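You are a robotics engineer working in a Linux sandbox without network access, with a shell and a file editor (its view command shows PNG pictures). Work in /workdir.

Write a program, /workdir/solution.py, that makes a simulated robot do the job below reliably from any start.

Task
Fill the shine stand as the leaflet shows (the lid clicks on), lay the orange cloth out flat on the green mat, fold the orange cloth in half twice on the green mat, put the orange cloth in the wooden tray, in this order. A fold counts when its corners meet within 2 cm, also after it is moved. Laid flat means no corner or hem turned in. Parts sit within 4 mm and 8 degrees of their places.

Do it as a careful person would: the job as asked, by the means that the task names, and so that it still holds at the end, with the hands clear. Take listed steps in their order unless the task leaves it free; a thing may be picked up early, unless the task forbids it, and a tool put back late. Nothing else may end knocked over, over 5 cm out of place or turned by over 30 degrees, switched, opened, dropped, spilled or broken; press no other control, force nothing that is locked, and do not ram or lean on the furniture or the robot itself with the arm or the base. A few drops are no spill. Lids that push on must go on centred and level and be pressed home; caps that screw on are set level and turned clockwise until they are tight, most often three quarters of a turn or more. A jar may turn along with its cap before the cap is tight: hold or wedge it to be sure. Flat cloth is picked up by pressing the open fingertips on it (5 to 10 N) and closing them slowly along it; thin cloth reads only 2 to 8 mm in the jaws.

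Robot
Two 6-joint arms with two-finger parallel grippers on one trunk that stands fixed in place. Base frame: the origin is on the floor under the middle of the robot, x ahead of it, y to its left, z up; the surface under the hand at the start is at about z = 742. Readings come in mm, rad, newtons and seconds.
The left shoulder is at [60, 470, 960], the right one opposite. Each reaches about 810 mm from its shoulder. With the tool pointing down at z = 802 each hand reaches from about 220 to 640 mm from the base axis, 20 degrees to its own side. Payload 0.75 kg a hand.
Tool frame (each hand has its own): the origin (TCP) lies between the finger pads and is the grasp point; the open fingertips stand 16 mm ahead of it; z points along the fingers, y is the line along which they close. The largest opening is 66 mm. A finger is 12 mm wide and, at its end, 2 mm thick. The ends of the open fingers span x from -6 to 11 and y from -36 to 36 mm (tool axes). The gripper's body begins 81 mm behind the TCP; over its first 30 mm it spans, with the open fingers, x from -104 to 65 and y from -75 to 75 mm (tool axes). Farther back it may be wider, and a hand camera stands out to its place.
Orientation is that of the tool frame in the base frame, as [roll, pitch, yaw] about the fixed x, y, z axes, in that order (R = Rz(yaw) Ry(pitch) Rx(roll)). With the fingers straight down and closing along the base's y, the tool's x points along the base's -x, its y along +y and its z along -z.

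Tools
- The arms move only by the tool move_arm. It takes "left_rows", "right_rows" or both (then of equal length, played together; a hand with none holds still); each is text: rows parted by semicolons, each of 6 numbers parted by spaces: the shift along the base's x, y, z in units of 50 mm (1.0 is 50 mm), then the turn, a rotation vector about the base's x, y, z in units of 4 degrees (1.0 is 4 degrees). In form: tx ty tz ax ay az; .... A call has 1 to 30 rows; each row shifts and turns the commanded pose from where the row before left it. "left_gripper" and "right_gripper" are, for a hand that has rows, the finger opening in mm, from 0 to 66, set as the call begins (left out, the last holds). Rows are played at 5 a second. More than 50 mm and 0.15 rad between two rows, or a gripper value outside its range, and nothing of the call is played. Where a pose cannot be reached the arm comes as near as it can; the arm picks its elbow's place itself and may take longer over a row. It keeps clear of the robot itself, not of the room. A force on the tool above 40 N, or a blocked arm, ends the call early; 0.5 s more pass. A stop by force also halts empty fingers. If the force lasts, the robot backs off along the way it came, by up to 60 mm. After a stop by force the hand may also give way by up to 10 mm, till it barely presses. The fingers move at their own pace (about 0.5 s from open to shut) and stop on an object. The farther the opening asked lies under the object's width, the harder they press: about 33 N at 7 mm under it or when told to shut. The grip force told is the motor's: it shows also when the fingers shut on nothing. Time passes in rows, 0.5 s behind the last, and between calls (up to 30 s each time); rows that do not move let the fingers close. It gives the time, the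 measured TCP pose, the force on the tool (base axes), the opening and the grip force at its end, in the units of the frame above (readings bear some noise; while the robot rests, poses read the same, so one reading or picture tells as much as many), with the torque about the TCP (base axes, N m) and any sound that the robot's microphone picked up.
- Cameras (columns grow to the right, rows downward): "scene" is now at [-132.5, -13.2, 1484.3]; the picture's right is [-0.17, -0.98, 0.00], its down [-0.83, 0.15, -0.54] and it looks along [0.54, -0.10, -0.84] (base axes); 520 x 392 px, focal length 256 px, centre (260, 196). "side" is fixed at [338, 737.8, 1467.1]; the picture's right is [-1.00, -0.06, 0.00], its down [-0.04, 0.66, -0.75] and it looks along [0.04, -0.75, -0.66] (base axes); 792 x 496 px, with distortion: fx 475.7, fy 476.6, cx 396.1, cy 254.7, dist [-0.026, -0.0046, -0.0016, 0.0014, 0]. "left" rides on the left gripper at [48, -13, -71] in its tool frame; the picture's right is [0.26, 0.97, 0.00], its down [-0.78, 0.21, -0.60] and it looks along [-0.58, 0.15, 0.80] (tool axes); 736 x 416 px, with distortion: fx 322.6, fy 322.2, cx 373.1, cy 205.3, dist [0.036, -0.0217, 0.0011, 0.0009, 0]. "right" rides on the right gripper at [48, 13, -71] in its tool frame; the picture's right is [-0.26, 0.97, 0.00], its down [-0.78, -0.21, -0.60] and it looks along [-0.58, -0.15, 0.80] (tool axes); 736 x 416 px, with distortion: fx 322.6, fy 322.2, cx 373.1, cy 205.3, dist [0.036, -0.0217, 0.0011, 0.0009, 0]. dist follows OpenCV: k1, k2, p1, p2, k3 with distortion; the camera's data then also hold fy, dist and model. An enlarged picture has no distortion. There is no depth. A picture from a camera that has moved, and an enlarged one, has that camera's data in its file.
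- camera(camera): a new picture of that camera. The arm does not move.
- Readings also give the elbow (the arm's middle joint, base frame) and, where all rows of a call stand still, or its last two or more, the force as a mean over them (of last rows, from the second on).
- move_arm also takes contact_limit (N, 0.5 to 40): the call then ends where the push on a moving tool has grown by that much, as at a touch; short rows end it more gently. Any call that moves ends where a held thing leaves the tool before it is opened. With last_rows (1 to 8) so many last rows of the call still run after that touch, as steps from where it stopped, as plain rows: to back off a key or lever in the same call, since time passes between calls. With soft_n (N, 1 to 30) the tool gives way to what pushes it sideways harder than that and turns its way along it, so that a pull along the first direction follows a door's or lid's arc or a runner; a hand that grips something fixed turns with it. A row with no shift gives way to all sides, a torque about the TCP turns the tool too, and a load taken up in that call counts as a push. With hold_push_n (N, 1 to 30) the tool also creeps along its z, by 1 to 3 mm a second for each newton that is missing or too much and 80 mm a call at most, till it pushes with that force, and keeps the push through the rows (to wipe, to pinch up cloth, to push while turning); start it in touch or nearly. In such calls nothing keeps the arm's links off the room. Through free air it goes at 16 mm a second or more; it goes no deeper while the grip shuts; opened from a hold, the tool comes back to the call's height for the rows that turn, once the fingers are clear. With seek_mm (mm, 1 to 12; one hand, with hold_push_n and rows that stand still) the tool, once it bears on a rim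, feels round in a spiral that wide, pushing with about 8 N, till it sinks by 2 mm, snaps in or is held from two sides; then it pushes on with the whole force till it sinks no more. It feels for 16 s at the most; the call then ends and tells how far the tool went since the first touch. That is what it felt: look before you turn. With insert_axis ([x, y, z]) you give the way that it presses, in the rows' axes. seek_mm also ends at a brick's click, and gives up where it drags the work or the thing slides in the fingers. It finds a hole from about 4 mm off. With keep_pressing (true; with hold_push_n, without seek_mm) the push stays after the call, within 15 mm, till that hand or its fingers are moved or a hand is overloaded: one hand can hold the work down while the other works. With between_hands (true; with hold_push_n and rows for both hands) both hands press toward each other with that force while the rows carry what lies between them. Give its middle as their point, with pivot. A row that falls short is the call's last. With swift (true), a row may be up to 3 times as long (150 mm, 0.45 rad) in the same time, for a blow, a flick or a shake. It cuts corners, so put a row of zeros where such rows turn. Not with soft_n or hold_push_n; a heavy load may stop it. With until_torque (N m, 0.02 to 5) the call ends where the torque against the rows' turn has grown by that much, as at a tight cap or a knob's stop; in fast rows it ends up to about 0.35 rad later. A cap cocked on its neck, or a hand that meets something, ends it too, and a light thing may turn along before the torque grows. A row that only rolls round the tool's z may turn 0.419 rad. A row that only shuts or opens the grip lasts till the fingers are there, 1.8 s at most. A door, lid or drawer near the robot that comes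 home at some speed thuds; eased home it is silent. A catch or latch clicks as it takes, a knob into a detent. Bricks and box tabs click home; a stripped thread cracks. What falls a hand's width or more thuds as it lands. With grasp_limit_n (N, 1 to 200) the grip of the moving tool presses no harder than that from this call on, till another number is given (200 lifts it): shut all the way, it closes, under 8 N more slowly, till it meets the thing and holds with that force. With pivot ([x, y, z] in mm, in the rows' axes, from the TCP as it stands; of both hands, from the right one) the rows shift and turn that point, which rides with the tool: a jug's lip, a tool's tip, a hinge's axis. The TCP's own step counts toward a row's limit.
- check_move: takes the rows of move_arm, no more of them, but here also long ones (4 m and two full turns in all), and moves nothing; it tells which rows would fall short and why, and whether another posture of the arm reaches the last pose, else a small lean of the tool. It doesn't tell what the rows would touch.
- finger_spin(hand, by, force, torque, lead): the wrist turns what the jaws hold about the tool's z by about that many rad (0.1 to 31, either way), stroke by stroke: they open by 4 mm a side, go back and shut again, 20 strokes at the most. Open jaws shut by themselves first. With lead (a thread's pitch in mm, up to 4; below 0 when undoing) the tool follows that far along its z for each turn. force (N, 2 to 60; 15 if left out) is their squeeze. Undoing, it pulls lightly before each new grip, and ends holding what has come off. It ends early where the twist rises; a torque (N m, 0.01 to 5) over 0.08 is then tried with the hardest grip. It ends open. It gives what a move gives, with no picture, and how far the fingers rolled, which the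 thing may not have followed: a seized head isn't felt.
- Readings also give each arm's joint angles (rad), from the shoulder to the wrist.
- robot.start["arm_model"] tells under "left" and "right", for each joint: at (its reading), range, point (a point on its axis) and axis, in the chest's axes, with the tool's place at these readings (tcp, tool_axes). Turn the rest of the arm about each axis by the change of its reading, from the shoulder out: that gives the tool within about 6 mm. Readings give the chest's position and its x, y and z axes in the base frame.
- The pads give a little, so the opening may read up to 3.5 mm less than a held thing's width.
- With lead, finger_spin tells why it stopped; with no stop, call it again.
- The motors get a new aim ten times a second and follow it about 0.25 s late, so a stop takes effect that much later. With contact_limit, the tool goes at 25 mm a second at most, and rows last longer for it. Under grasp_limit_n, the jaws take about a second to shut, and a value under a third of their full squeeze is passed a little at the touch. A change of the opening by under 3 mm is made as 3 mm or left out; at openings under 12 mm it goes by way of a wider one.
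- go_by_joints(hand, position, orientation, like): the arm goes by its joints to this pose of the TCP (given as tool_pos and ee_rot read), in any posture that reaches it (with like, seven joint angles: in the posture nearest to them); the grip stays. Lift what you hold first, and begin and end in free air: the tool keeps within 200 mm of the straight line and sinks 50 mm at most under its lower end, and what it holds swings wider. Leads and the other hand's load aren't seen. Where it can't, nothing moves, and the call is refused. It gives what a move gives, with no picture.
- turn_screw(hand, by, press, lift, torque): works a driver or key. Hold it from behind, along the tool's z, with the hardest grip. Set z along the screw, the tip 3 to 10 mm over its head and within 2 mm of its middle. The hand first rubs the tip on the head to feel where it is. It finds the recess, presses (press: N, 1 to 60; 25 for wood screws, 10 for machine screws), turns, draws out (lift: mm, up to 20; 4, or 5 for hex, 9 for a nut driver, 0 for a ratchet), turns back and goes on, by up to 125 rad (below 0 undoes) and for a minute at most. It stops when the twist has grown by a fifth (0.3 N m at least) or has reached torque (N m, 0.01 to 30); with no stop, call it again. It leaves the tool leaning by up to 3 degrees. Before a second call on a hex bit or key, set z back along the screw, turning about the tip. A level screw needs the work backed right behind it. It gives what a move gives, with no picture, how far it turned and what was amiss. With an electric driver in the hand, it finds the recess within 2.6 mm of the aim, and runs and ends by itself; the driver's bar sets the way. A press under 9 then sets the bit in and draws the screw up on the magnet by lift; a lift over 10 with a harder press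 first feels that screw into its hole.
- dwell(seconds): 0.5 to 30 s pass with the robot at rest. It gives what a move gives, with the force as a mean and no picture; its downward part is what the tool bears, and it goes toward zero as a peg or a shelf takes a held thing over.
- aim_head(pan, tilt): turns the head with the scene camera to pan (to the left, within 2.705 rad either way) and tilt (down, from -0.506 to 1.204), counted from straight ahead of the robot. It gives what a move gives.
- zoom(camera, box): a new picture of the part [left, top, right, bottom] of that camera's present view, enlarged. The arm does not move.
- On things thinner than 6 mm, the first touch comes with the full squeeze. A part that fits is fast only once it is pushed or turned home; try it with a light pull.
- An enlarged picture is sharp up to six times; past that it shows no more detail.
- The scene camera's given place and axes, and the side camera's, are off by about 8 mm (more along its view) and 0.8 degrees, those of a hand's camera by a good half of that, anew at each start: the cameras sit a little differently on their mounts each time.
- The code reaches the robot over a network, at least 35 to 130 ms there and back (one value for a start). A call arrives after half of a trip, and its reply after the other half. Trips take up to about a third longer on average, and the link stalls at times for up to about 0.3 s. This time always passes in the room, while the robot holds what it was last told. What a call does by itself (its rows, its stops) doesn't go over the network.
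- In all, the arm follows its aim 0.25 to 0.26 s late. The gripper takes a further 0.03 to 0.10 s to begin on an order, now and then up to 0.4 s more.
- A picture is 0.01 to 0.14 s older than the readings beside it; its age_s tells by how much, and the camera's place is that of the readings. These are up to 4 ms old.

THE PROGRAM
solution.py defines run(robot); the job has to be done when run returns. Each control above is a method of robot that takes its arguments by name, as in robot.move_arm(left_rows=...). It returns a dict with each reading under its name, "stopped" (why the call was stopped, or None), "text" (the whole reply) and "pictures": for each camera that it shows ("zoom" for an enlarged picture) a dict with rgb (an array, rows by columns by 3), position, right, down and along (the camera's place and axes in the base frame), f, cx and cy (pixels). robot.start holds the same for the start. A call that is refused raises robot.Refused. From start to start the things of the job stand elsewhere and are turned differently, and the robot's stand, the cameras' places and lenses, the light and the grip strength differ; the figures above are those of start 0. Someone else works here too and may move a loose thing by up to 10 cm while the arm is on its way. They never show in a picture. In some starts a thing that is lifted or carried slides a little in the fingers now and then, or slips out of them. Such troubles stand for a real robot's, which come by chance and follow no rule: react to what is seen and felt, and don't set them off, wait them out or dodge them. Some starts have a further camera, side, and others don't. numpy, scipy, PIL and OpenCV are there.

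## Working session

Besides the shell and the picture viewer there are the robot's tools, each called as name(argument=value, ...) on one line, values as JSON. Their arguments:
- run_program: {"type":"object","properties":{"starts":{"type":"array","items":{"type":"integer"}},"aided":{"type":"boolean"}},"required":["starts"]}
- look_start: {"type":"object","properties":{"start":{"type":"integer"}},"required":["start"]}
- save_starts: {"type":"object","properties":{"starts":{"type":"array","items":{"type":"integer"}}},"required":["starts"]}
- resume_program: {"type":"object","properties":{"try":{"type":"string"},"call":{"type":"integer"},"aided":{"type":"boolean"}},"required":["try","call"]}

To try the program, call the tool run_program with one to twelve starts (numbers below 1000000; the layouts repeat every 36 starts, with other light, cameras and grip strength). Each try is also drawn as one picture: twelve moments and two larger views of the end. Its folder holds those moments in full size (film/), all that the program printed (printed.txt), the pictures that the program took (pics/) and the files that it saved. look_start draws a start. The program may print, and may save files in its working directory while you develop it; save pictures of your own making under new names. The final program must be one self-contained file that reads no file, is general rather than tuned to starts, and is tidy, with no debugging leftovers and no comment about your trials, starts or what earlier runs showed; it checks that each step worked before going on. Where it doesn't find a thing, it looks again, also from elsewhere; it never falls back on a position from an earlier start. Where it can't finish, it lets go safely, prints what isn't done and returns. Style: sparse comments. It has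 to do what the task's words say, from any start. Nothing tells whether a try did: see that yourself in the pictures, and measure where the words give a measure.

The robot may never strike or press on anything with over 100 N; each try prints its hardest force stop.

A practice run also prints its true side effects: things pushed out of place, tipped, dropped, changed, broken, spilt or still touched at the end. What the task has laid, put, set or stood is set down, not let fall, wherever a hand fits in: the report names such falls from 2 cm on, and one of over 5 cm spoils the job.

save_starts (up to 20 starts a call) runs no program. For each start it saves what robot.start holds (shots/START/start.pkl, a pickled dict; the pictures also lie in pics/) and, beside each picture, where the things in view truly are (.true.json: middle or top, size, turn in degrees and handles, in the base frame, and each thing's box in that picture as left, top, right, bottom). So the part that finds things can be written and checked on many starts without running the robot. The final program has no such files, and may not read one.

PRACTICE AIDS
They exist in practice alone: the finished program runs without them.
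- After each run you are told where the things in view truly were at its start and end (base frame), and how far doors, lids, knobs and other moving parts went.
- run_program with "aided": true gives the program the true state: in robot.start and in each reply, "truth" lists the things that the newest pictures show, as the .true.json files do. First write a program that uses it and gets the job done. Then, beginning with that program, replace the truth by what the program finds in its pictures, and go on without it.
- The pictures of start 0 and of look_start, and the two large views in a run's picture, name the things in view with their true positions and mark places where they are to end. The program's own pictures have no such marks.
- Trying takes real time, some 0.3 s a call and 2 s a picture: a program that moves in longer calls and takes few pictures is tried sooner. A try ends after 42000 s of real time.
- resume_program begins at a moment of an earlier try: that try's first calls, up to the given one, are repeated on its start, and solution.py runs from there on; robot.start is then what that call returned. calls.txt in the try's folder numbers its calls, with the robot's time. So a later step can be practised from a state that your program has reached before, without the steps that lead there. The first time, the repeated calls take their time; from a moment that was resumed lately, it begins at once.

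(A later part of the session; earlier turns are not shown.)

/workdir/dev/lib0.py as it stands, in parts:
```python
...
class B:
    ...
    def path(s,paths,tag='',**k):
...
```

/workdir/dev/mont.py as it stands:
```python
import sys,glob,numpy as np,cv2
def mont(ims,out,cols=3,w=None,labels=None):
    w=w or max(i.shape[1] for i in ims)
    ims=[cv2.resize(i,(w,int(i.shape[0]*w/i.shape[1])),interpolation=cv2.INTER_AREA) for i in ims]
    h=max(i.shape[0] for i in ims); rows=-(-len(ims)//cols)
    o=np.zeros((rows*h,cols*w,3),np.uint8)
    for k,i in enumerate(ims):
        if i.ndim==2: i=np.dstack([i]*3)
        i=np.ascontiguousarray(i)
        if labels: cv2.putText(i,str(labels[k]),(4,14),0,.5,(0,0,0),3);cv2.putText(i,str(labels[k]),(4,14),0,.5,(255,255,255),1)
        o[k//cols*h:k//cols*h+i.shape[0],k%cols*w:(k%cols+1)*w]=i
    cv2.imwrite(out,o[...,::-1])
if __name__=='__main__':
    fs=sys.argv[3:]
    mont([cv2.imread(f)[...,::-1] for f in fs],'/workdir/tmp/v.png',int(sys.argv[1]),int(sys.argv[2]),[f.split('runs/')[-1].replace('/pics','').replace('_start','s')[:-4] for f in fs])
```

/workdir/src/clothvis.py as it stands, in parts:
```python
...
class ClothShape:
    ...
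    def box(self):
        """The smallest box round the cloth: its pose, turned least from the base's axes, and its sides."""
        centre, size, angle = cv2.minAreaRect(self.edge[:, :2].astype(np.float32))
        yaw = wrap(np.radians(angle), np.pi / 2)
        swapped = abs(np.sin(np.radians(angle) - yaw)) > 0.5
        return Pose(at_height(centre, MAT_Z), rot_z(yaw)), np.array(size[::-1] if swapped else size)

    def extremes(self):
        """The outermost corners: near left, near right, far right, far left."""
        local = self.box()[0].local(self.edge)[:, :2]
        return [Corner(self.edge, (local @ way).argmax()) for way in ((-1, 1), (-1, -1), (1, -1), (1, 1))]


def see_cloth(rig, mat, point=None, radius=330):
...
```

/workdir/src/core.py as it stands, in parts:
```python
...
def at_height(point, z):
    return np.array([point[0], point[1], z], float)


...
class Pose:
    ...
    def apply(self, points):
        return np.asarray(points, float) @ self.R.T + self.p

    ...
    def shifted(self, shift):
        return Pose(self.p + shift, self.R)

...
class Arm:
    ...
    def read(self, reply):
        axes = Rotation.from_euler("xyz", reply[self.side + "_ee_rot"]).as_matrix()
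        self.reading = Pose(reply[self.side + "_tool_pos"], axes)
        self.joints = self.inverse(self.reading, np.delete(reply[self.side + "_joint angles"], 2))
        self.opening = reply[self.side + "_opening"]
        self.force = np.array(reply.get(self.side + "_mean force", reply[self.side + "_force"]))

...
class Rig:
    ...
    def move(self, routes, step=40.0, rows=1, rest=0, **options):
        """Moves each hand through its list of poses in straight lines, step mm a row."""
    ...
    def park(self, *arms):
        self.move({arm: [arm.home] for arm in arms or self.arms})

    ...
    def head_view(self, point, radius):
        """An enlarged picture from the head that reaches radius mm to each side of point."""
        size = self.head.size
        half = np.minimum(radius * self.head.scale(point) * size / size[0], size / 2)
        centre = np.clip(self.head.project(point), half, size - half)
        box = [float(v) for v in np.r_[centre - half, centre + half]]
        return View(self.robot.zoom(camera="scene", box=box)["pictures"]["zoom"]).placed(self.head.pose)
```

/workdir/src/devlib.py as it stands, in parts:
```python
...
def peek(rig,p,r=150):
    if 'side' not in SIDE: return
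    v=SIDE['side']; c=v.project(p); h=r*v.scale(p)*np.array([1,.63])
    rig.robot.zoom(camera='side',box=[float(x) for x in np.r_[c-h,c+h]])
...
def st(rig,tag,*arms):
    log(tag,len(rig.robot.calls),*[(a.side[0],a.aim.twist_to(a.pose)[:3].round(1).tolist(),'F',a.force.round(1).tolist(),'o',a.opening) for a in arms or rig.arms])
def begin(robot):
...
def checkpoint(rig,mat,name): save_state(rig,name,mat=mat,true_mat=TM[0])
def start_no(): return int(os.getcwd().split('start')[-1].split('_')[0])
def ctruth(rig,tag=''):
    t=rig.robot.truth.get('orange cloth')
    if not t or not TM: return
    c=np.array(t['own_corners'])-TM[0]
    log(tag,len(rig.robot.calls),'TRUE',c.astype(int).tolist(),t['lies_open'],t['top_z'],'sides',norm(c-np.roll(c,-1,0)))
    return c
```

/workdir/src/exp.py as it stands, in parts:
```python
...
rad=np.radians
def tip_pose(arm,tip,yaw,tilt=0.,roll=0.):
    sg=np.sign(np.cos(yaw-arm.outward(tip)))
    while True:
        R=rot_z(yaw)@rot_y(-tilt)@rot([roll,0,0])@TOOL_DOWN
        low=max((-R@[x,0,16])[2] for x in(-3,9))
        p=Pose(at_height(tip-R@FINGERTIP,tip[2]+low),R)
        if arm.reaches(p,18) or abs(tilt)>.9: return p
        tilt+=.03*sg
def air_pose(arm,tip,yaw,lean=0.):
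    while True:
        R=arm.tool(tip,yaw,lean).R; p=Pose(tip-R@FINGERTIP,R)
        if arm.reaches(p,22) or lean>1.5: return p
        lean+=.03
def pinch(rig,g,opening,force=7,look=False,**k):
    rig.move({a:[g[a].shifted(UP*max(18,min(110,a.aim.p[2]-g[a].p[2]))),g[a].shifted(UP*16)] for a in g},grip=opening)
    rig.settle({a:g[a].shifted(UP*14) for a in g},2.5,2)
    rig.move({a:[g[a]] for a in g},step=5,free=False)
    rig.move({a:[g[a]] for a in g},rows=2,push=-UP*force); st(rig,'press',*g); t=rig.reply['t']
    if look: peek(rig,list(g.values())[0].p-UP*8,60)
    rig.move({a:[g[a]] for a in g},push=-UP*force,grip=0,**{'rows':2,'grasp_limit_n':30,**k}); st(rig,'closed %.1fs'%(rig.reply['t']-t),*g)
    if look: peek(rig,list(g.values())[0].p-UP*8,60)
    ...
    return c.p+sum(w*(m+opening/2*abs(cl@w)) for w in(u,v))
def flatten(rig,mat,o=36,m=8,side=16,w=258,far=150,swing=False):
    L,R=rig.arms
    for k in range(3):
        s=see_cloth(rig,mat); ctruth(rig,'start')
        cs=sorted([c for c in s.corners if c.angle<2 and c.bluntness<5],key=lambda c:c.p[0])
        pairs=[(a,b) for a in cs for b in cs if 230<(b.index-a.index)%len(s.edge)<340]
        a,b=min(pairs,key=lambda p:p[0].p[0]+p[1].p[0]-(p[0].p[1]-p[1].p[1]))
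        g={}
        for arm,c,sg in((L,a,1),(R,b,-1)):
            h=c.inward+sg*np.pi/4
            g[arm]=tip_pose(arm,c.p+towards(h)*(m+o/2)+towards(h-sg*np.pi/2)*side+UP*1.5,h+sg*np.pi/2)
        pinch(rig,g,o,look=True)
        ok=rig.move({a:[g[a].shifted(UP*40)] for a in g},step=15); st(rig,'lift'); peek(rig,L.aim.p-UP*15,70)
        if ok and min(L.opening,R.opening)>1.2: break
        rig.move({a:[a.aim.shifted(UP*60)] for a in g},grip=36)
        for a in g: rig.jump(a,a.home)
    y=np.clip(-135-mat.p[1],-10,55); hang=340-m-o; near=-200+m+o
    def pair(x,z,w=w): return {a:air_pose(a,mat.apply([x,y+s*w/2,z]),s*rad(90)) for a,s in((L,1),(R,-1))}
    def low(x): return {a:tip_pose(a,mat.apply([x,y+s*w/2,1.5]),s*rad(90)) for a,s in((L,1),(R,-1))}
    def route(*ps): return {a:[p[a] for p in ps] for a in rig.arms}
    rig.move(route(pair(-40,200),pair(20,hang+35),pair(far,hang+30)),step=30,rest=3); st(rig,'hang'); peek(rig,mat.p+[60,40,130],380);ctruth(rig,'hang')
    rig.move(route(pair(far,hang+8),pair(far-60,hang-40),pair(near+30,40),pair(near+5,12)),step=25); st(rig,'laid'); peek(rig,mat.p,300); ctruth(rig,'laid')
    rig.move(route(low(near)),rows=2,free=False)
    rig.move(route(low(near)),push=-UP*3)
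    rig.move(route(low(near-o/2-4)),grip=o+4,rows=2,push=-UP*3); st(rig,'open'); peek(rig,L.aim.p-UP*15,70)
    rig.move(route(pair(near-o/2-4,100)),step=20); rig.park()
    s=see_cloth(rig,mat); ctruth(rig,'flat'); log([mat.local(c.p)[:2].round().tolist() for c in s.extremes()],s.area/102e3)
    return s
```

run_program(starts=[0,1,2,14], aided=true)

```text
start 0: the program ran to its end; ended at 34 s after 26 calls; force stops 0; side effects: none; picture: runs/011_start0/film.png
truly, at the start (base frame, mm): small wax tin middle [300.0, 303.0, 754.0], turned -103.0 degrees; white lotion bottle middle [324.0, 372.0, 775.0], turned -62.0 degrees; red shine brush middle [318.0, 179.0, 755.0], turned 57.0 degrees; dauber middle [405.0, 330.0, 797.0], turned -90.0 degrees; blue tin lid middle [480.0, 353.0, 745.0], turned -23.0 degrees; orange cloth middle [514.0, -100.0, 753.0], its own corners [[633.0, -42.0, 745.0], [636.0, -200.0, 743.0], [414.0, -211.0, 743.0], [396.0, 55.0, 743.0]], 52% lying open; green mat top [495.0, -100.0, 742.0], turned -90.0 degrees; wooden tray top [465.0, -450.0, 745.0], turned -90.0 degrees; steel shank middle [355.0, 450.0, 762.0], turned 0.0 degrees
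truly, at the end (base frame, mm): small wax tin middle [300.0, 303.0, 754.0], turned -103.0 degrees; white lotion bottle middle [324.0, 372.0, 775.0], turned -62.0 degrees; red shine brush middle [318.0, 179.0, 755.0], turned 57.0 degrees; dauber middle [405.0, 330.0, 797.0], turned -90.0 degrees; blue tin lid middle [480.0, 353.0, 745.0], turned -23.0 degrees; orange cloth middle [468.0, -108.0, 744.0], its own corners [[648.0, 49.0, 744.0], [645.0, -245.0, 743.0], [308.0, -252.0, 747.0], [290.0, 28.0, 743.0]], 94% lying open; green mat top [495.0, -100.0, 742.0], turned -90.0 degrees; wooden tray top [465.0, -450.0, 745.0], turned -90.0 degrees; steel shank middle [355.0, 450.0, 762.0], turned 0.0 degrees; pale heel lift middle [355.0, 541.0, 763.0], turned -90.0 degrees; dark heel lift middle [355.0, 636.0, 763.0], turned -90.0 degrees; cork filler middle [460.0, 450.0, 762.0], turned 0.0 degrees; dark heel lift middle [460.0, 541.0, 763.0], turned -90.0 degrees; wooden tray middle [465.0, -450.0, 753.0], turned -90.0 degrees; pale heel lift middle [460.0, 636.0, 763.0], turned -90.0 degrees; steel toe plate middle [566.0, 538.0, 761.0], turned -90.0 degrees

start 1: the program ran to its end; ended at 37 s after 25 calls; force stops 0; side effects: none; picture: runs/011_start1/film.png
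truly, at the start (base frame, mm): small wax tin middle [241.0, 160.0, 754.0], turned 138.0 degrees; white lotion bottle middle [260.0, 334.0, 775.0], turned 57.0 degrees; red shine brush middle [347.0, 161.0, 756.0], turned 128.0 degrees; dauber middle [355.0, 330.0, 797.0], turned -90.0 degrees; blue tin lid middle [252.0, 263.0, 745.0], turned 96.0 degrees; orange cloth middle [457.0, -59.0, 753.0], its own corners [[545.0, 43.0, 744.0], [607.0, -102.0, 743.0], [417.0, -199.0, 743.0], [280.0, 29.0, 743.0]], 52% lying open; green mat top [445.0, -100.0, 742.0], turned -90.0 degrees; wooden tray top [415.0, -450.0, 745.0], turned -90.0 degrees; cork filler middle [410.0, 450.0, 762.0], turned 0.0 degrees; steel shank middle [305.0, 450.0, 762.0], turned 0.0 degrees; dark heel lift middle [410.0, 541.0, 763.0], turned -90.0 degrees; steel toe plate middle [516.0, 538.0, 761.0], turned -90.0 degrees; pale heel lift middle [305.0, 541.0, 763.0], turned -90.0 degrees; pale heel lift middle [410.0, 636.0, 763.0], turned -90.0 degrees; ribbed top piece middle [515.0, 636.0, 763.0], turned -90.0 degrees; dark heel lift middle [305.0, 636.0, 763.0], turned -90.0 degrees
truly, at the end (base frame, mm): small wax tin middle [241.0, 160.0, 754.0], turned 138.0 degrees; white lotion bottle middle [260.0, 334.0, 775.0], turned 57.0 degrees; red shine brush middle [347.0, 161.0, 756.0], turned 128.0 degrees; dauber middle [355.0, 330.0, 797.0], turned -90.0 degrees; blue tin lid middle [252.0, 263.0, 745.0], turned 96.0 degrees; orange cloth middle [418.0, -119.0, 744.0], its own corners [[607.0, 26.0, 744.0], [588.0, -265.0, 743.0], [239.0, -252.0, 743.0], [302.0, 20.0, 743.0]], 92% lying open; green mat top [445.0, -100.0, 742.0], turned -90.0 degrees; wooden tray top [415.0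, -450.0, 745.0], turned -90.0 degrees; steel shank middle [305.0, 450.0, 762.0], turned 0.0 degrees; pale heel lift middle [305.0, 541.0, 763.0], turned -90.0 degrees; cork filler middle [410.0, 450.0, 762.0], turned 0.0 degrees; dark heel lift middle [410.0, 541.0, 763.0], turned -90.0 degrees; wooden tray middle [415.0, -450.0, 753.0], turned -90.0 degrees; dark heel lift middle [305.0, 636.0, 763.0], turned -90.0 degrees; pale heel lift middle [410.0, 636.0, 763.0], turned -90.0 degrees; steel toe plate middle [516.0, 538.0, 761.0], turned -90.0 degrees

start 2: the program ran to its end; ended at 55 s after 37 calls; force stops 0; side effects: none; picture: runs/011_start2/film.png
truly, at the start (base frame, mm): small wax tin middle [346.0, 220.0, 754.0], turned -91.0 degrees; white lotion bottle middle [277.0, 337.0, 775.0], turned 16.0 degrees; red shine brush middle [412.0, 205.0, 755.0], turned -93.0 degrees; dauber middle [405.0, 330.0, 797.0], turned -90.0 degrees; blue tin lid middle [487.0, 374.0, 745.0], turned 3.0 degrees; orange cloth middle [465.0, -57.0, 753.0], its own corners [[538.0, 55.0, 744.0], [622.0, -76.0, 743.0], [438.0, -206.0, 743.0], [276.0, 5.0, 743.0]], 52% lying open; green mat top [495.0, -100.0, 742.0], turned -90.0 degrees; wooden tray top [465.0, -450.0, 745.0], turned -90.0 degrees; steel shank middle [355.0, 450.0, 762.0], turned 0.0 degrees; cork filler middle [460.0, 450.0, 762.0], turned 0.0 degrees
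truly, at the end (base frame, mm): small wax tin middle [346.0, 220.0, 754.0], turned -91.0 degrees; white lotion bottle middle [277.0, 337.0, 775.0], turned 16.0 degrees; red shine brush middle [412.0, 205.0, 755.0], turned -93.0 degrees; dauber middle [405.0, 330.0, 797.0], turned -90.0 degrees; blue tin lid middle [487.0, 374.0, 745.0], turned 3.0 degrees; orange cloth middle [470.0, -114.0, 743.0], its own corners [[657.0, 37.0, 744.0], [645.0, -256.0, 743.0], [294.0, -256.0, 743.0], [304.0, 36.0, 743.0]], 99% lying open; green mat top [495.0, -100.0, 742.0], turned -90.0 degrees; wooden tray top [465.0, -450.0, 745.0], turned -90.0 degrees; steel shank middle [355.0, 450.0, 762.0], turned 0.0 degrees; pale heel lift middle [355.0, 541.0, 763.0], turned -90.0 degrees; cork filler middle [460.0, 450.0, 762.0], turned 0.0 degrees; dark heel lift middle [355.0, 636.0, 763.0], turned -90.0 degrees; dark heel lift middle [460.0, 541.0, 763.0], turned -90.0 degrees; wooden tray middle [465.0, -450.0, 753.0], turned -90.0 degrees; pale heel lift middle [460.0, 636.0, 763.0], turned -90.0 degrees; steel toe plate middle [566.0, 538.0, 761.0], turned -90.0 degrees

start 14: the program ran to its end; ended at 35 s after 26 calls; force stops 0; side effects: none; picture: runs/011_start14/film.png
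truly, at the start (base frame, mm): small wax tin middle [255.0, 252.0, 754.0], turned 127.0 degrees; white lotion bottle middle [319.0, 380.0, 775.0], turned 158.0 degrees; red shine brush middle [340.0, 201.0, 755.0], turned -108.0 degrees; dauber middle [355.0, 330.0, 797.0], turned -90.0 degrees; blue tin lid middle [245.0, 359.0, 745.0], turned -142.0 degrees; orange cloth middle [498.0, -142.0, 753.0], its own corners [[602.0, -55.0, 744.0], [644.0, -208.0, 743.0], [432.0, -278.0, 743.0], [331.0, -29.0, 743.0]], 53% lying open; green mat top [445.0, -100.0, 742.0], turned -90.0 degrees; wooden tray top [415.0, -450.0, 745.0], turned -90.0 degrees; cork filler middle [410.0, 450.0, 762.0], turned 0.0 degrees; steel shank middle [305.0, 450.0, 762.0], turned 0.0 degrees; dark heel lift middle [410.0, 541.0, 763.0], turned -90.0 degrees; pale heel lift middle [305.0, 541.0, 763.0], turned -90.0 degrees; steel toe plate middle [516.0, 538.0, 761.0], turned -90.0 degrees
truly, at the end (base frame, mm): small wax tin middle [255.0, 252.0, 754.0], turned 127.0 degrees; white lotion bottle middle [319.0, 380.0, 775.0], turned 158.0 degrees; red shine brush middle [340.0, 201.0, 755.0], turned -108.0 degrees; dauber middle [355.0, 330.0, 797.0], turned -90.0 degrees; blue tin lid middle [245.0, 359.0, 745.0], turned -142.0 degrees; orange cloth middle [426.0, -112.0, 743.0], its own corners [[608.0, 41.0, 744.0], [605.0, -249.0, 743.0], [256.0, -255.0, 743.0], [258.0, 38.0, 744.0]], 100% lying open; green mat top [445.0, -100.0, 742.0], turned -90.0 degrees; wooden tray top [415.0, -450.0, 745.0], turned -90.0 degrees; steel shank middle [305.0, 450.0, 762.0], turned 0.0 degrees; pale heel lift middle [305.0, 541.0, 763.0], turned -90.0 degrees; cork filler middle [410.0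, 450.0, 762.0], turned 0.0 degrees; dark heel lift middle [410.0, 541.0, 763.0], turned -90.0 degrees; wooden tray middle [415.0, -450.0, 753.0], turned -90.0 degrees; dark heel lift middle [305.0, 636.0, 763.0], turned -90.0 degrees; pale heel lift middle [410.0, 636.0, 763.0], turned -90.0 degrees; steel toe plate middle [516.0, 538.0, 761.0], turned -90.0 degrees
```

```bash
cd /workdir; for d in runs/011_*; do echo $d; cut -c1-200 $d/log.txt; done; python3 dev/mont.py 4 400 $(for d in runs/011_*; do ls $d/pics/*zoom.png | tail -6 | sed -n '1p;2p;5p;6p'; done)
```

```text
runs/011_start0
start 6 TRUE [[138, 58, 3], [141, -100, 1], [-81, -111, 1], [-99, 155, 1]] 0.52 783.0 sides [158.  222.3 266.6 256.1]
press 10 ('l', [1.2, -0.6, -0.1], 'F', [4.6, -5.2, 11.5], 'o', 35.9) ('r', [-1.0, -1.5, 0.2], 'F', [-1.6, -0.6, 8.7], 'o', 36.3)
closed 1.9s 12 ('l', [2.0, -0.1, 0.1], 'F', [1.0, -1.7, 11.7], 'o', 2.3) ('r', [-0.3, -2.1, 0.1], 'F', [-0.4, 0.2, 9.9], 'o', 2.3)
lift 14 ('l', [2.5, 0.3, 2.1], 'F', [0.4, -0.9, -2.6], 'o', 2.3) ('r', [2.7, -0.4, -0.5], 'F', [-1.1, 0.5, -3.5], 'o', 2.3)
hang 16 ('l', [0.6, -2.8, -5.1], 'F', [-5.2, 3.5, -0.9], 'o', 2.3) ('r', [-2.4, -1.3, -5.1], 'F', [-8.9, -3.0, -4.0], 'o', 2.0)
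hang 17 TRUE [[167, 139, 11], [160, -134, 7], [149, -149, 317], [154, 120, 298]] 0.08 1075.0 sides [273.1 310.6 269.7 287.9]
laid 18 ('l', [3.2, -4.0, 8.4], 'F', [3.5, -4.2, 0.3], 'o', 2.3) ('r', [2.8, 0.9, 1.4], 'F', [1.6, 0.3, 2.9], 'o', 2.0)
laid 19 TRUE [[165, 139, 2], [149, -151, 1], [-149, -147, 12], [-157, 132, 7]] 0.88 775.0 sides [290.4 298.2 279.2 322.1]
open 22 ('l', [2.1, -0.4, 0.1], 'F', [3.7, -5.2, 1.1], 'o', 40.2) ('r', [-1.3, -1.8, 0.7], 'F', [3.6, 3.2, -2.4], 'o', 40.2)
flat 26 TRUE [[153, 149, 2], [150, -145, 1], [-187, -152, 5], [-205, 128, 1]] 0.94 759.0 sides [294.  337.1 280.6 358.6]
[[-206.0, 129.0], [-186.0, -152.0], [147.0, -145.0], [153.0, 147.0]] 0.9341703375305102
state flat at call 26
runs/011_start1
start 6 TRUE [[100, 143, 2], [162, -2, 1], [-28, -99, 1], [-165, 129, 1]] 0.52 783.0 sides [157.7 213.3 266.  265.4]
press 9 ('l', [0.8, -0.1, 0.5], 'F', [-0.1, 2.1, 11.7], 'o', 46.1) ('r', [-0.5, 0.9, 0.3], 'F', [0.2, 1.2, 9.7], 'o', 46.1)
closed 5.9s 11 ('l', [0.2, -0.6, 0.4], 'F', [0.1, 1.1, 11.8], 'o', 5.0) ('r', [-0.8, 0.8, 0.3], 'F', [-1.3, -0.8, 11.3], 'o', 7.6)
lift 13 ('l', [0.3, -0.6, 0.6], 'F', [0.3, 0.8, -3.4], 'o', 2.2) ('r', [-2.0, 1.1, -1.7], 'F', [-0.2, 0.0, -3.0], 'o', 2.5)
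hang 15 ('l', [1.7, 1.5, -5.2], 'F', [-7.3, 5.4, -2.7], 'o', 2.2) ('r', [-0.3, 0.4, -2.0], 'F', [-8.6, -2.8, -4.2], 'o', 2.2)
hang 16 TRUE [[173, 137, 4], [174, -132, 6], [147, -154, 298], [159, 123, 292]] 0.09 1071.0 sides [269.  294.1 277.3 288.7]
laid 17 ('l', [0.5, -1.0, 1.5], 'F', [0.5, -0.6, 4.1], 'o', 2.2) ('r', [3.6, -0.2, 2.2], 'F', [1.1, -0.9, 1.5], 'o', 2.2)
laid 18 TRUE [[170, 143, 2], [172, -127, 1], [-145, -157, 1], [-137, 131, 1]] 0.88 768.0 sides [270.  318.4 288.1 307.2]
open 21 ('l', [3.0, -0.9, 1.7], 'F', [3.6, -5.7, -0.7], 'o', 50.4) ('r', [2.8, 1.6, 1.9], 'F', [3.0, 2.6, -2.1], 'o', 50.0)
flat 25 TRUE [[162, 126, 2], [143, -165, 1], [-206, -152, 1], [-143, 120, 1]] 0.92 766.0 sides [291.6 349.2 279.2 305.1]
[[-153.0, 132.0], [-206.0, -150.0], [143.0, -165.0], [162.0, 126.0]] 0.9171438572425876
state flat at call 25
runs/011_start14
start 6 TRUE [[157, 45, 2], [199, -108, 1], [-13, -178, 1], [-114, 71, 1]] 0.53 783.0 sides [158.7 223.3 268.7 272.2]
press 10 ('l', [1.2, 0.7, -1.1], 'F', [2.7, -5.0, 11.7], 'o', 39.8) ('r', [0.3, 1.2, -1.4], 'F', [1.5, 1.1, 10.4], 'o', 40.0)
closed 1.4s 12 ('l', [4.8, 1.8, -0.8], 'F', [2.1, -2.6, 10.7], 'o', 2.3) ('r', [-0.5, 1.3, -1.3], 'F', [0.8, 0.6, 9.0], 'o', 2.3)
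lift 14 ('l', [4.3, 1.1, -0.6], 'F', [0.8, -1.0, -2.3], 'o', 2.3) ('r', [0.6, 2.2, -0.6], 'F', [-1.5, -0.9, -2.1], 'o', 2.1)
hang 16 ('l', [-3.0, -1.3, -3.9], 'F', [-3.6, 2.6, -1.1], 'o', 2.3) ('r', [-1.0, 1.5, -3.5], 'F', [-9.1, -2.5, -4.2], 'o', 2.1)
hang 17 TRUE [[161, 140, 7], [147, -132, 3], [148, -154, 330], [151, 131, 320]] 0.09 1088.0 sides [272.4 327.7 285.2 313.3]
laid 18 ('l', [1.0, 0.3, 0.6], 'F', [0.2, 0.1, 2.4], 'o', 2.1) ('r', [1.1, -0.9, 1.0], 'F', [1.4, 0.2, 1.0], 'o', 2.1)
laid 19 TRUE [[162, 141, 2], [159, -149, 1], [-158, -157, 13], [-159, 134, 13]] 0.93 769.0 sides [290.  317.3 291.  321.3]
open 22 ('l', [0.3, 1.7, -0.9], 'F', [2.4, -5.7, -2.1], 'o', 43.9) ('r', [-0.2, 0.5, 1.1], 'F', [3.5, 2.3, -3.4], 'o', 44.5)
flat 26 TRUE [[163, 141, 2], [160, -149, 1], [-189, -155, 1], [-187, 138, 2]] 1.0 755.0 sides [290.  349.1 293.  350. ]
[[-188.0, 137.0], [-192.0, -158.0], [155.0, -148.0], [160.0, 140.0]] 0.9966234178600429
state flat at call 26
runs/011_start2
start 6 TRUE [[43, 155, 2], [127, 24, 1], [-57, -106, 1], [-219, 105, 1]] 0.52 783.0 sides [155.6 225.3 266.  266.7]
press 9 ('l', [-1.4, -0.2, -0.2], 'F', [-0.7, 0.5, 9.8], 'o', 28.1) ('r', [-0.8, 1.5, 0.2], 'F', [3.2, 2.6, 12.6], 'o', 28.1)
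closed 5.8s 11 ('l', [-1.1, 0.2, -0.4], 'F', [0.7, -0.4, 11.0], 'o', 9.3) ('r', [-1.9, -0.3, 0.4], 'F', [0.0, -0.4, 12.4], 'o', 3.3)
STOPPED 13 stopped in row 3 (right hand): the held thing left the tool; the commanded pose is now the measured one
lift 13 ('l', [0.0, 0.0, 0.0], 'F', [2.6, -3.0, -0.5], 'o', 2.5) ('r', [0.0, 0.0, 0.0], 'F', [0.9, 1.2, 0.1], 'o', 0.0)
start 18 TRUE [[41, 156, 2], [127, 24, 1], [-56, -105, 1], [-223, 114, 0]] 0.55 783.0 sides [157.5 223.9 275.4 267.3]
press 21 ('l', [0.6, -0.5, -0.4], 'F', [1.3, -0.4, 10.3], 'o', 27.4) ('r', [-0.3, -0.4, 0.5], 'F', [0.0, -1.1, 8.8], 'o', 28.1)
closed 4.3s 23 ('l', [-0.7, -0.5, -0.2], 'F', [0.6, -0.1, 10.4], 'o', 9.4) ('r', [-1.1, -1.0, 0.2], 'F', [-1.2, -1.6, 10.7], 'o', 1.9)
lift 25 ('l', [-1.2, -0.0, -3.9], 'F', [-0.3, -0.4, -3.8], 'o', 2.5) ('r', [-0.2, -0.2, -0.1], 'F', [0.2, -0.2, -2.7], 'o', 1.8)
hang 27 ('l', [-1.3, -1.8, -2.4], 'F', [-7.5, 4.9, -1.8], 'o', 2.5) ('r', [0.3, -1.2, -1.9], 'F', [-0.2, 1.0, 1.6], 'o', 1.8)
hang 28 TRUE [[144, 125, 5], [164, -136, 14], [151, -155, 326], [147, 113, 314]] 0.11 1088.0 sides [261.9 312.8 268.3 309.2]
laid 29 ('l', [0.2, -2.5, 1.5], 'F', [1.1, -1.1, 1.2], 'o', 2.5) ('r', [3.8, 1.4, 2.7], 'F', [0.9, 1.0, 1.8], 'o', 1.8)
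laid 30 TRUE [[162, 140, 2], [154, -153, 1], [-155, -155, 9], [-174, 121, 10]] 0.94 766.0 sides [293.1 309.1 276.7 336.6]
open 33 ('l', [3.2, 1.4, 0.3], 'F', [3.8, -5.8, 0.0], 'o', 32.2) ('r', [3.0, 0.7, 1.6], 'F', [5.5, 1.6, 1.9], 'o', 31.3)
flat 37 TRUE [[162, 137, 2], [150, -156, 1], [-201, -156, 1], [-191, 136, 1]] 0.99 752.0 sides [293.2 351.  292.2 353. ]
[[-192.0, 133.0], [-206.0, -151.0], [147.0, -156.0], [160.0, 136.0]] 1.00413416807355
state flat at call 37
```

View /workdir/tmp/v.png

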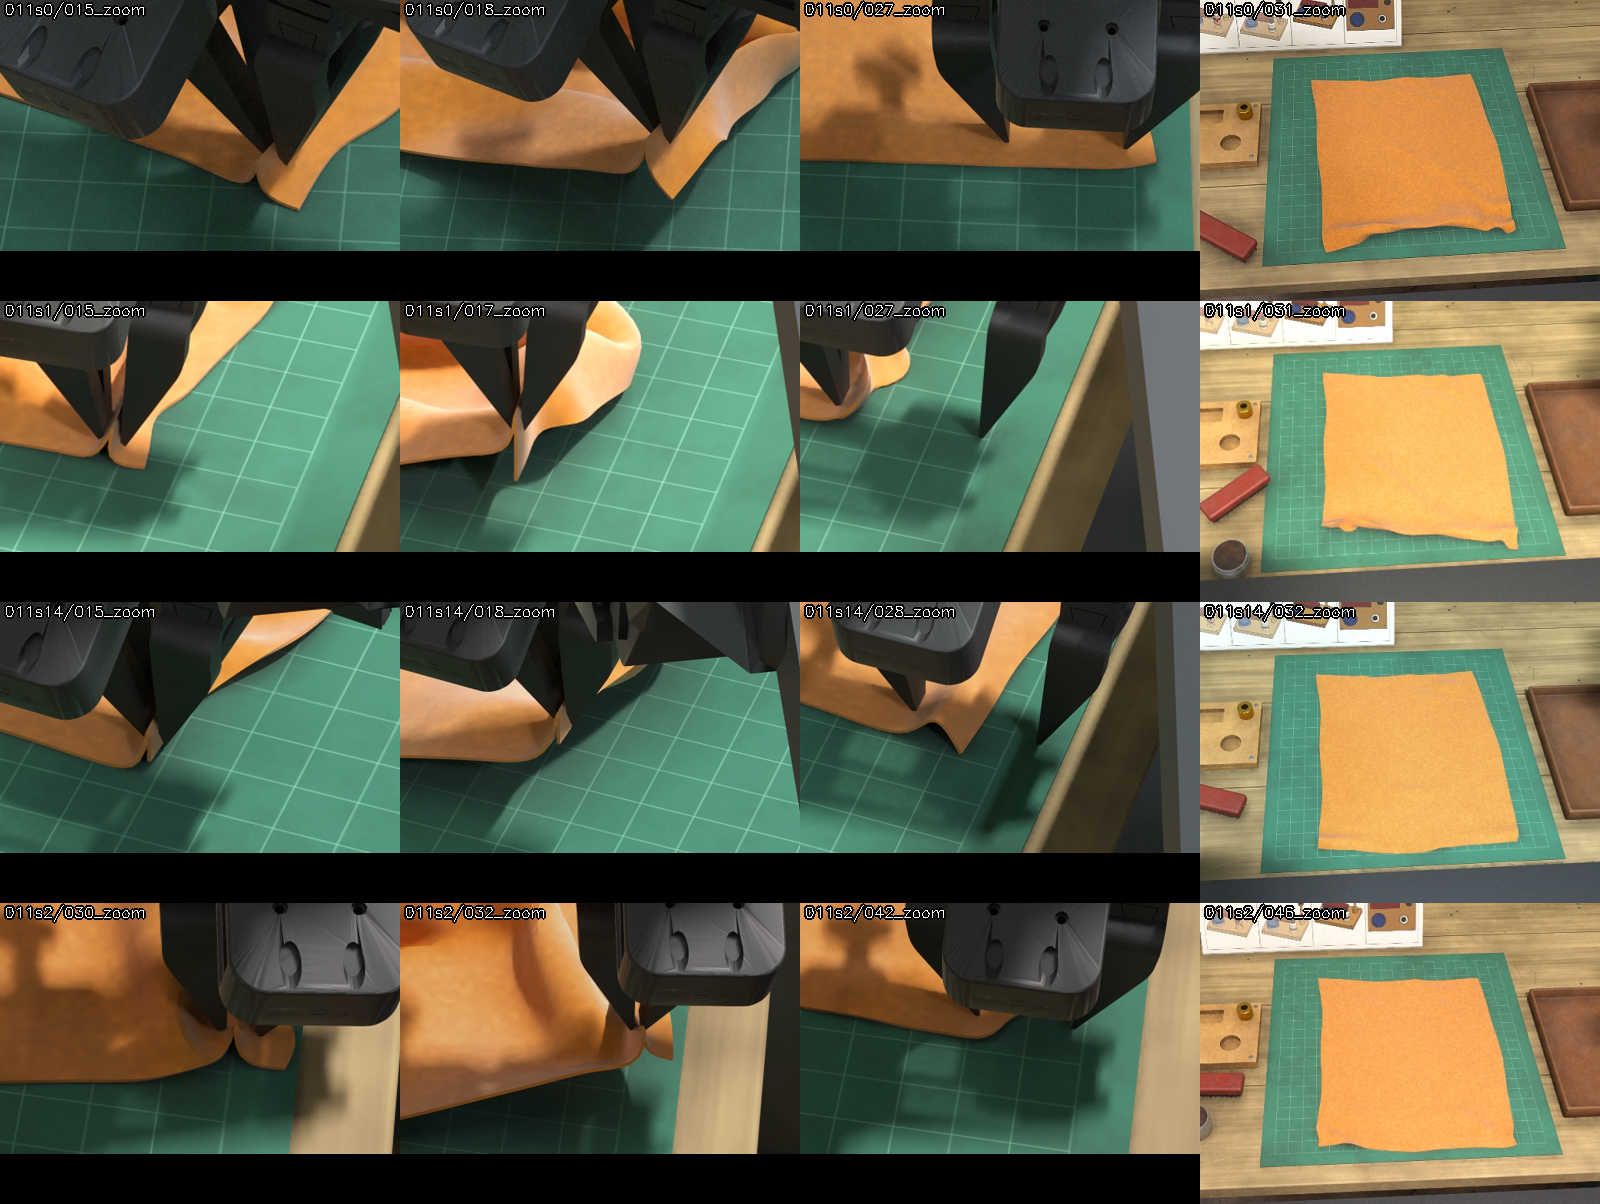

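```bash
cd /workdir
python3 - <<'E'
s=open('/workdir/src/exp.py').read()
s=s.replace("def flatten(rig,mat,o=36,m=8,side=16,w=258,far=150,swing=False)","def flatten(rig,mat,o=40,m=-4,side=16,w=254,far=145,swing=False)")
s=s.replace("pinch(rig,g,o,look=True)","pinch(rig,g,o)").replace("; peek(rig,L.aim.p-UP*15,70)","").replace("; peek(rig,mat.p+[60,40,130],380);ctruth(rig,'hang')","").replace("; peek(rig,mat.p,300); ctruth(rig,'laid')","").replace("; st(rig,'hang')","").replace("; st(rig,'laid')","").replace("; st(rig,'open')","").replace("; st(rig,'press',*g)","")
s=s.replace("np.clip(-135-mat.p[1],-10,55)","np.clip(-135-mat.p[1],-55,55)").replace("hang+35","hang+45").replace("hang+30","hang+42").replace("hang+8","hang+25").replace("hang-40","hang-30")
s+='''
def fold1(rig,mat,s,o=40,m=-4,h=12,wide=66,brush=0,**_):
    L,R=rig.arms; nl,nr,fr,fl=s.extremes(); box,_=s.box(); ex=box.R[:,0]; ey=box.R[:,1]; d=o+m
    g={};routes={};end={}
    for arm,c,t,sg in((L,nl,fl,1),(R,nr,fr,-1)):
        yaw=box.yaw+sg*rad(90); a=c.p-sg*ey*16
        g[arm]=tip_pose(arm,a+ex*(m+o/2)+UP*1.5,yaw)
        routes[arm]=[air_pose(arm,a+ex*x+UP*z-sg*ey*2,yaw) for x,z in((15,40),(-15,150),(30,140),(80,90),(115,35))]
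    pinch(rig,g,o)
    rig.move({a:r[:2] for a,r in routes.items()},step=20); st(rig,'mid'); peek(rig,s.centre+UP*60,250); ctruth(rig,'mid')
    rig.move({a:r[2:] for a,r in routes.items()},step=20); rig.head_view(s.centre-ex*60,200); c=ctruth(rig,'short')
    for arm,k,sg in((L,0,1),(R,1,-1)): end[arm]=air_pose(arm,at_height(mat.apply(c[k])-sg*ey*17-ex*(d-3),MAT_Z+h),box.yaw+sg*rad(90))
    rig.move({a:[end[a]] for a in g},step=10); st(rig,'over'); peek(rig,L.aim.p-UP*15,70); ctruth(rig,'over')
    rig.move({a:[a.aim] for a in g},grip=wide,rows=2); peek(rig,L.aim.p-UP*15,70)
    if brush: rig.move({a:[a.aim.shifted(ex*brush)] for a in g},step=10)
    rig.move({a:[a.aim.shifted(UP*70)] for a in g},step=20); rig.park()
    s=see_cloth(rig,mat,s.centre-ex*75,200); ctruth(rig,'fold1')
    return s
def fold2(rig,mat,s,o2=40,m2=-4,h2=16,wide=66,brush=0,at=60,**_):
    R=rig.right; box,size=s.box(); ex=box.R[:,0]; ey=box.R[:,1]; d=o2+m2
    a=box.apply([size[0]/2-at,size[1]/2,0]); W=size[1]-d+3
    pinch(rig,{R:tip_pose(R,a-ey*(m2+o2/2)+UP*2,box.yaw)},o2)
    r=[air_pose(R,a-ey*y+UP*z,box.yaw) for y,z in((32,35),(75,85),(145,108),(205,85),(W-12,40),(W,h2))]
    rig.move({R:r[:3]},step=20); st(rig,'mid',R); peek(rig,s.centre+UP*50,170)
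    rig.move({R:r[3:]},step=20); st(rig,'over',R); peek(rig,s.centre-ey*70,150); ctruth(rig,'over')
    rig.move({R:[R.aim]},grip=wide,rows=2)
    if brush: rig.move({R:[R.aim.shifted(-ey*brush)]},step=10)
    rig.move({R:[R.aim.shifted(UP*70)]},step=20); rig.park(R)
    s=see_cloth(rig,mat,s.centre-ey*70,150); ctruth(rig,'fold2')
    return s
def tray(rig,mat,s,edge=1,o3=44,**_):
    R=rig.right; box,size=s.box(); ex=box.R[:,0]; ey=box.R[:,1]; T=Pose(mat.apply([-30,-350,3]),mat.R)
    a=box.apply([0 if edge>0 else 20,edge*(size[1]/2+5-o3/2),0])
    pinch(rig,{R:tip_pose(R,a+UP*3,box.yaw)},o3)
    if edge>0: r=[a+UP*60-ey*20,a+UP*165-ey*110]+[T.apply([0,y,z]) for y,z in((-62,165),(-62,125),(20,45),(50,10))]
    else: r=[a+UP*50-ey*20]+[T.apply([0,y,z]) for y,z in((60,100),(-20,80),(-48,12))]
    r=[air_pose(R,p,T.yaw) for p in r]
    rig.move({R:r[:2]},step=20); st(rig,'mid',R); peek(rig,R.aim.p-UP*70,170)
    rig.move({R:r[2:]},step=20)
    rig.move({R:[R.aim]},grip=50,rows=2)
    rig.move({R:[R.aim.shifted(UP*70)]},step=20); rig.park(R)
    rig.head_view(T.p,170); ctruth(rig,'tray')
'''
open('/workdir/src/exp.py','w').write(s)
E
cat > solution.py <<'E'
import sys; sys.path.insert(0,'/workdir/src')
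from exp import *
V={0:dict(),1:dict(o=30,o2=30,at=85,edge=-1),2:dict(wide=30,brush=45,at=35),14:dict(o=24,o2=24,wide=40,brush=30,edge=-1),3:dict(h=30,h2=35,at=85),6:dict(o=34,o2=48,wide=30,brush=45,h=20,h2=25,at=85)}
def run(robot):
    rig,mat=begin(robot); v=V[start_no()]
    s=flatten(rig,mat); checkpoint(rig,mat,'flat')
    s=fold1(rig,mat,s,**v); checkpoint(rig,mat,'fold1')
    s=fold2(rig,mat,s,**v); checkpoint(rig,mat,'fold2')
    tray(rig,mat,s,**v)
E
```

```text
(no output)
```

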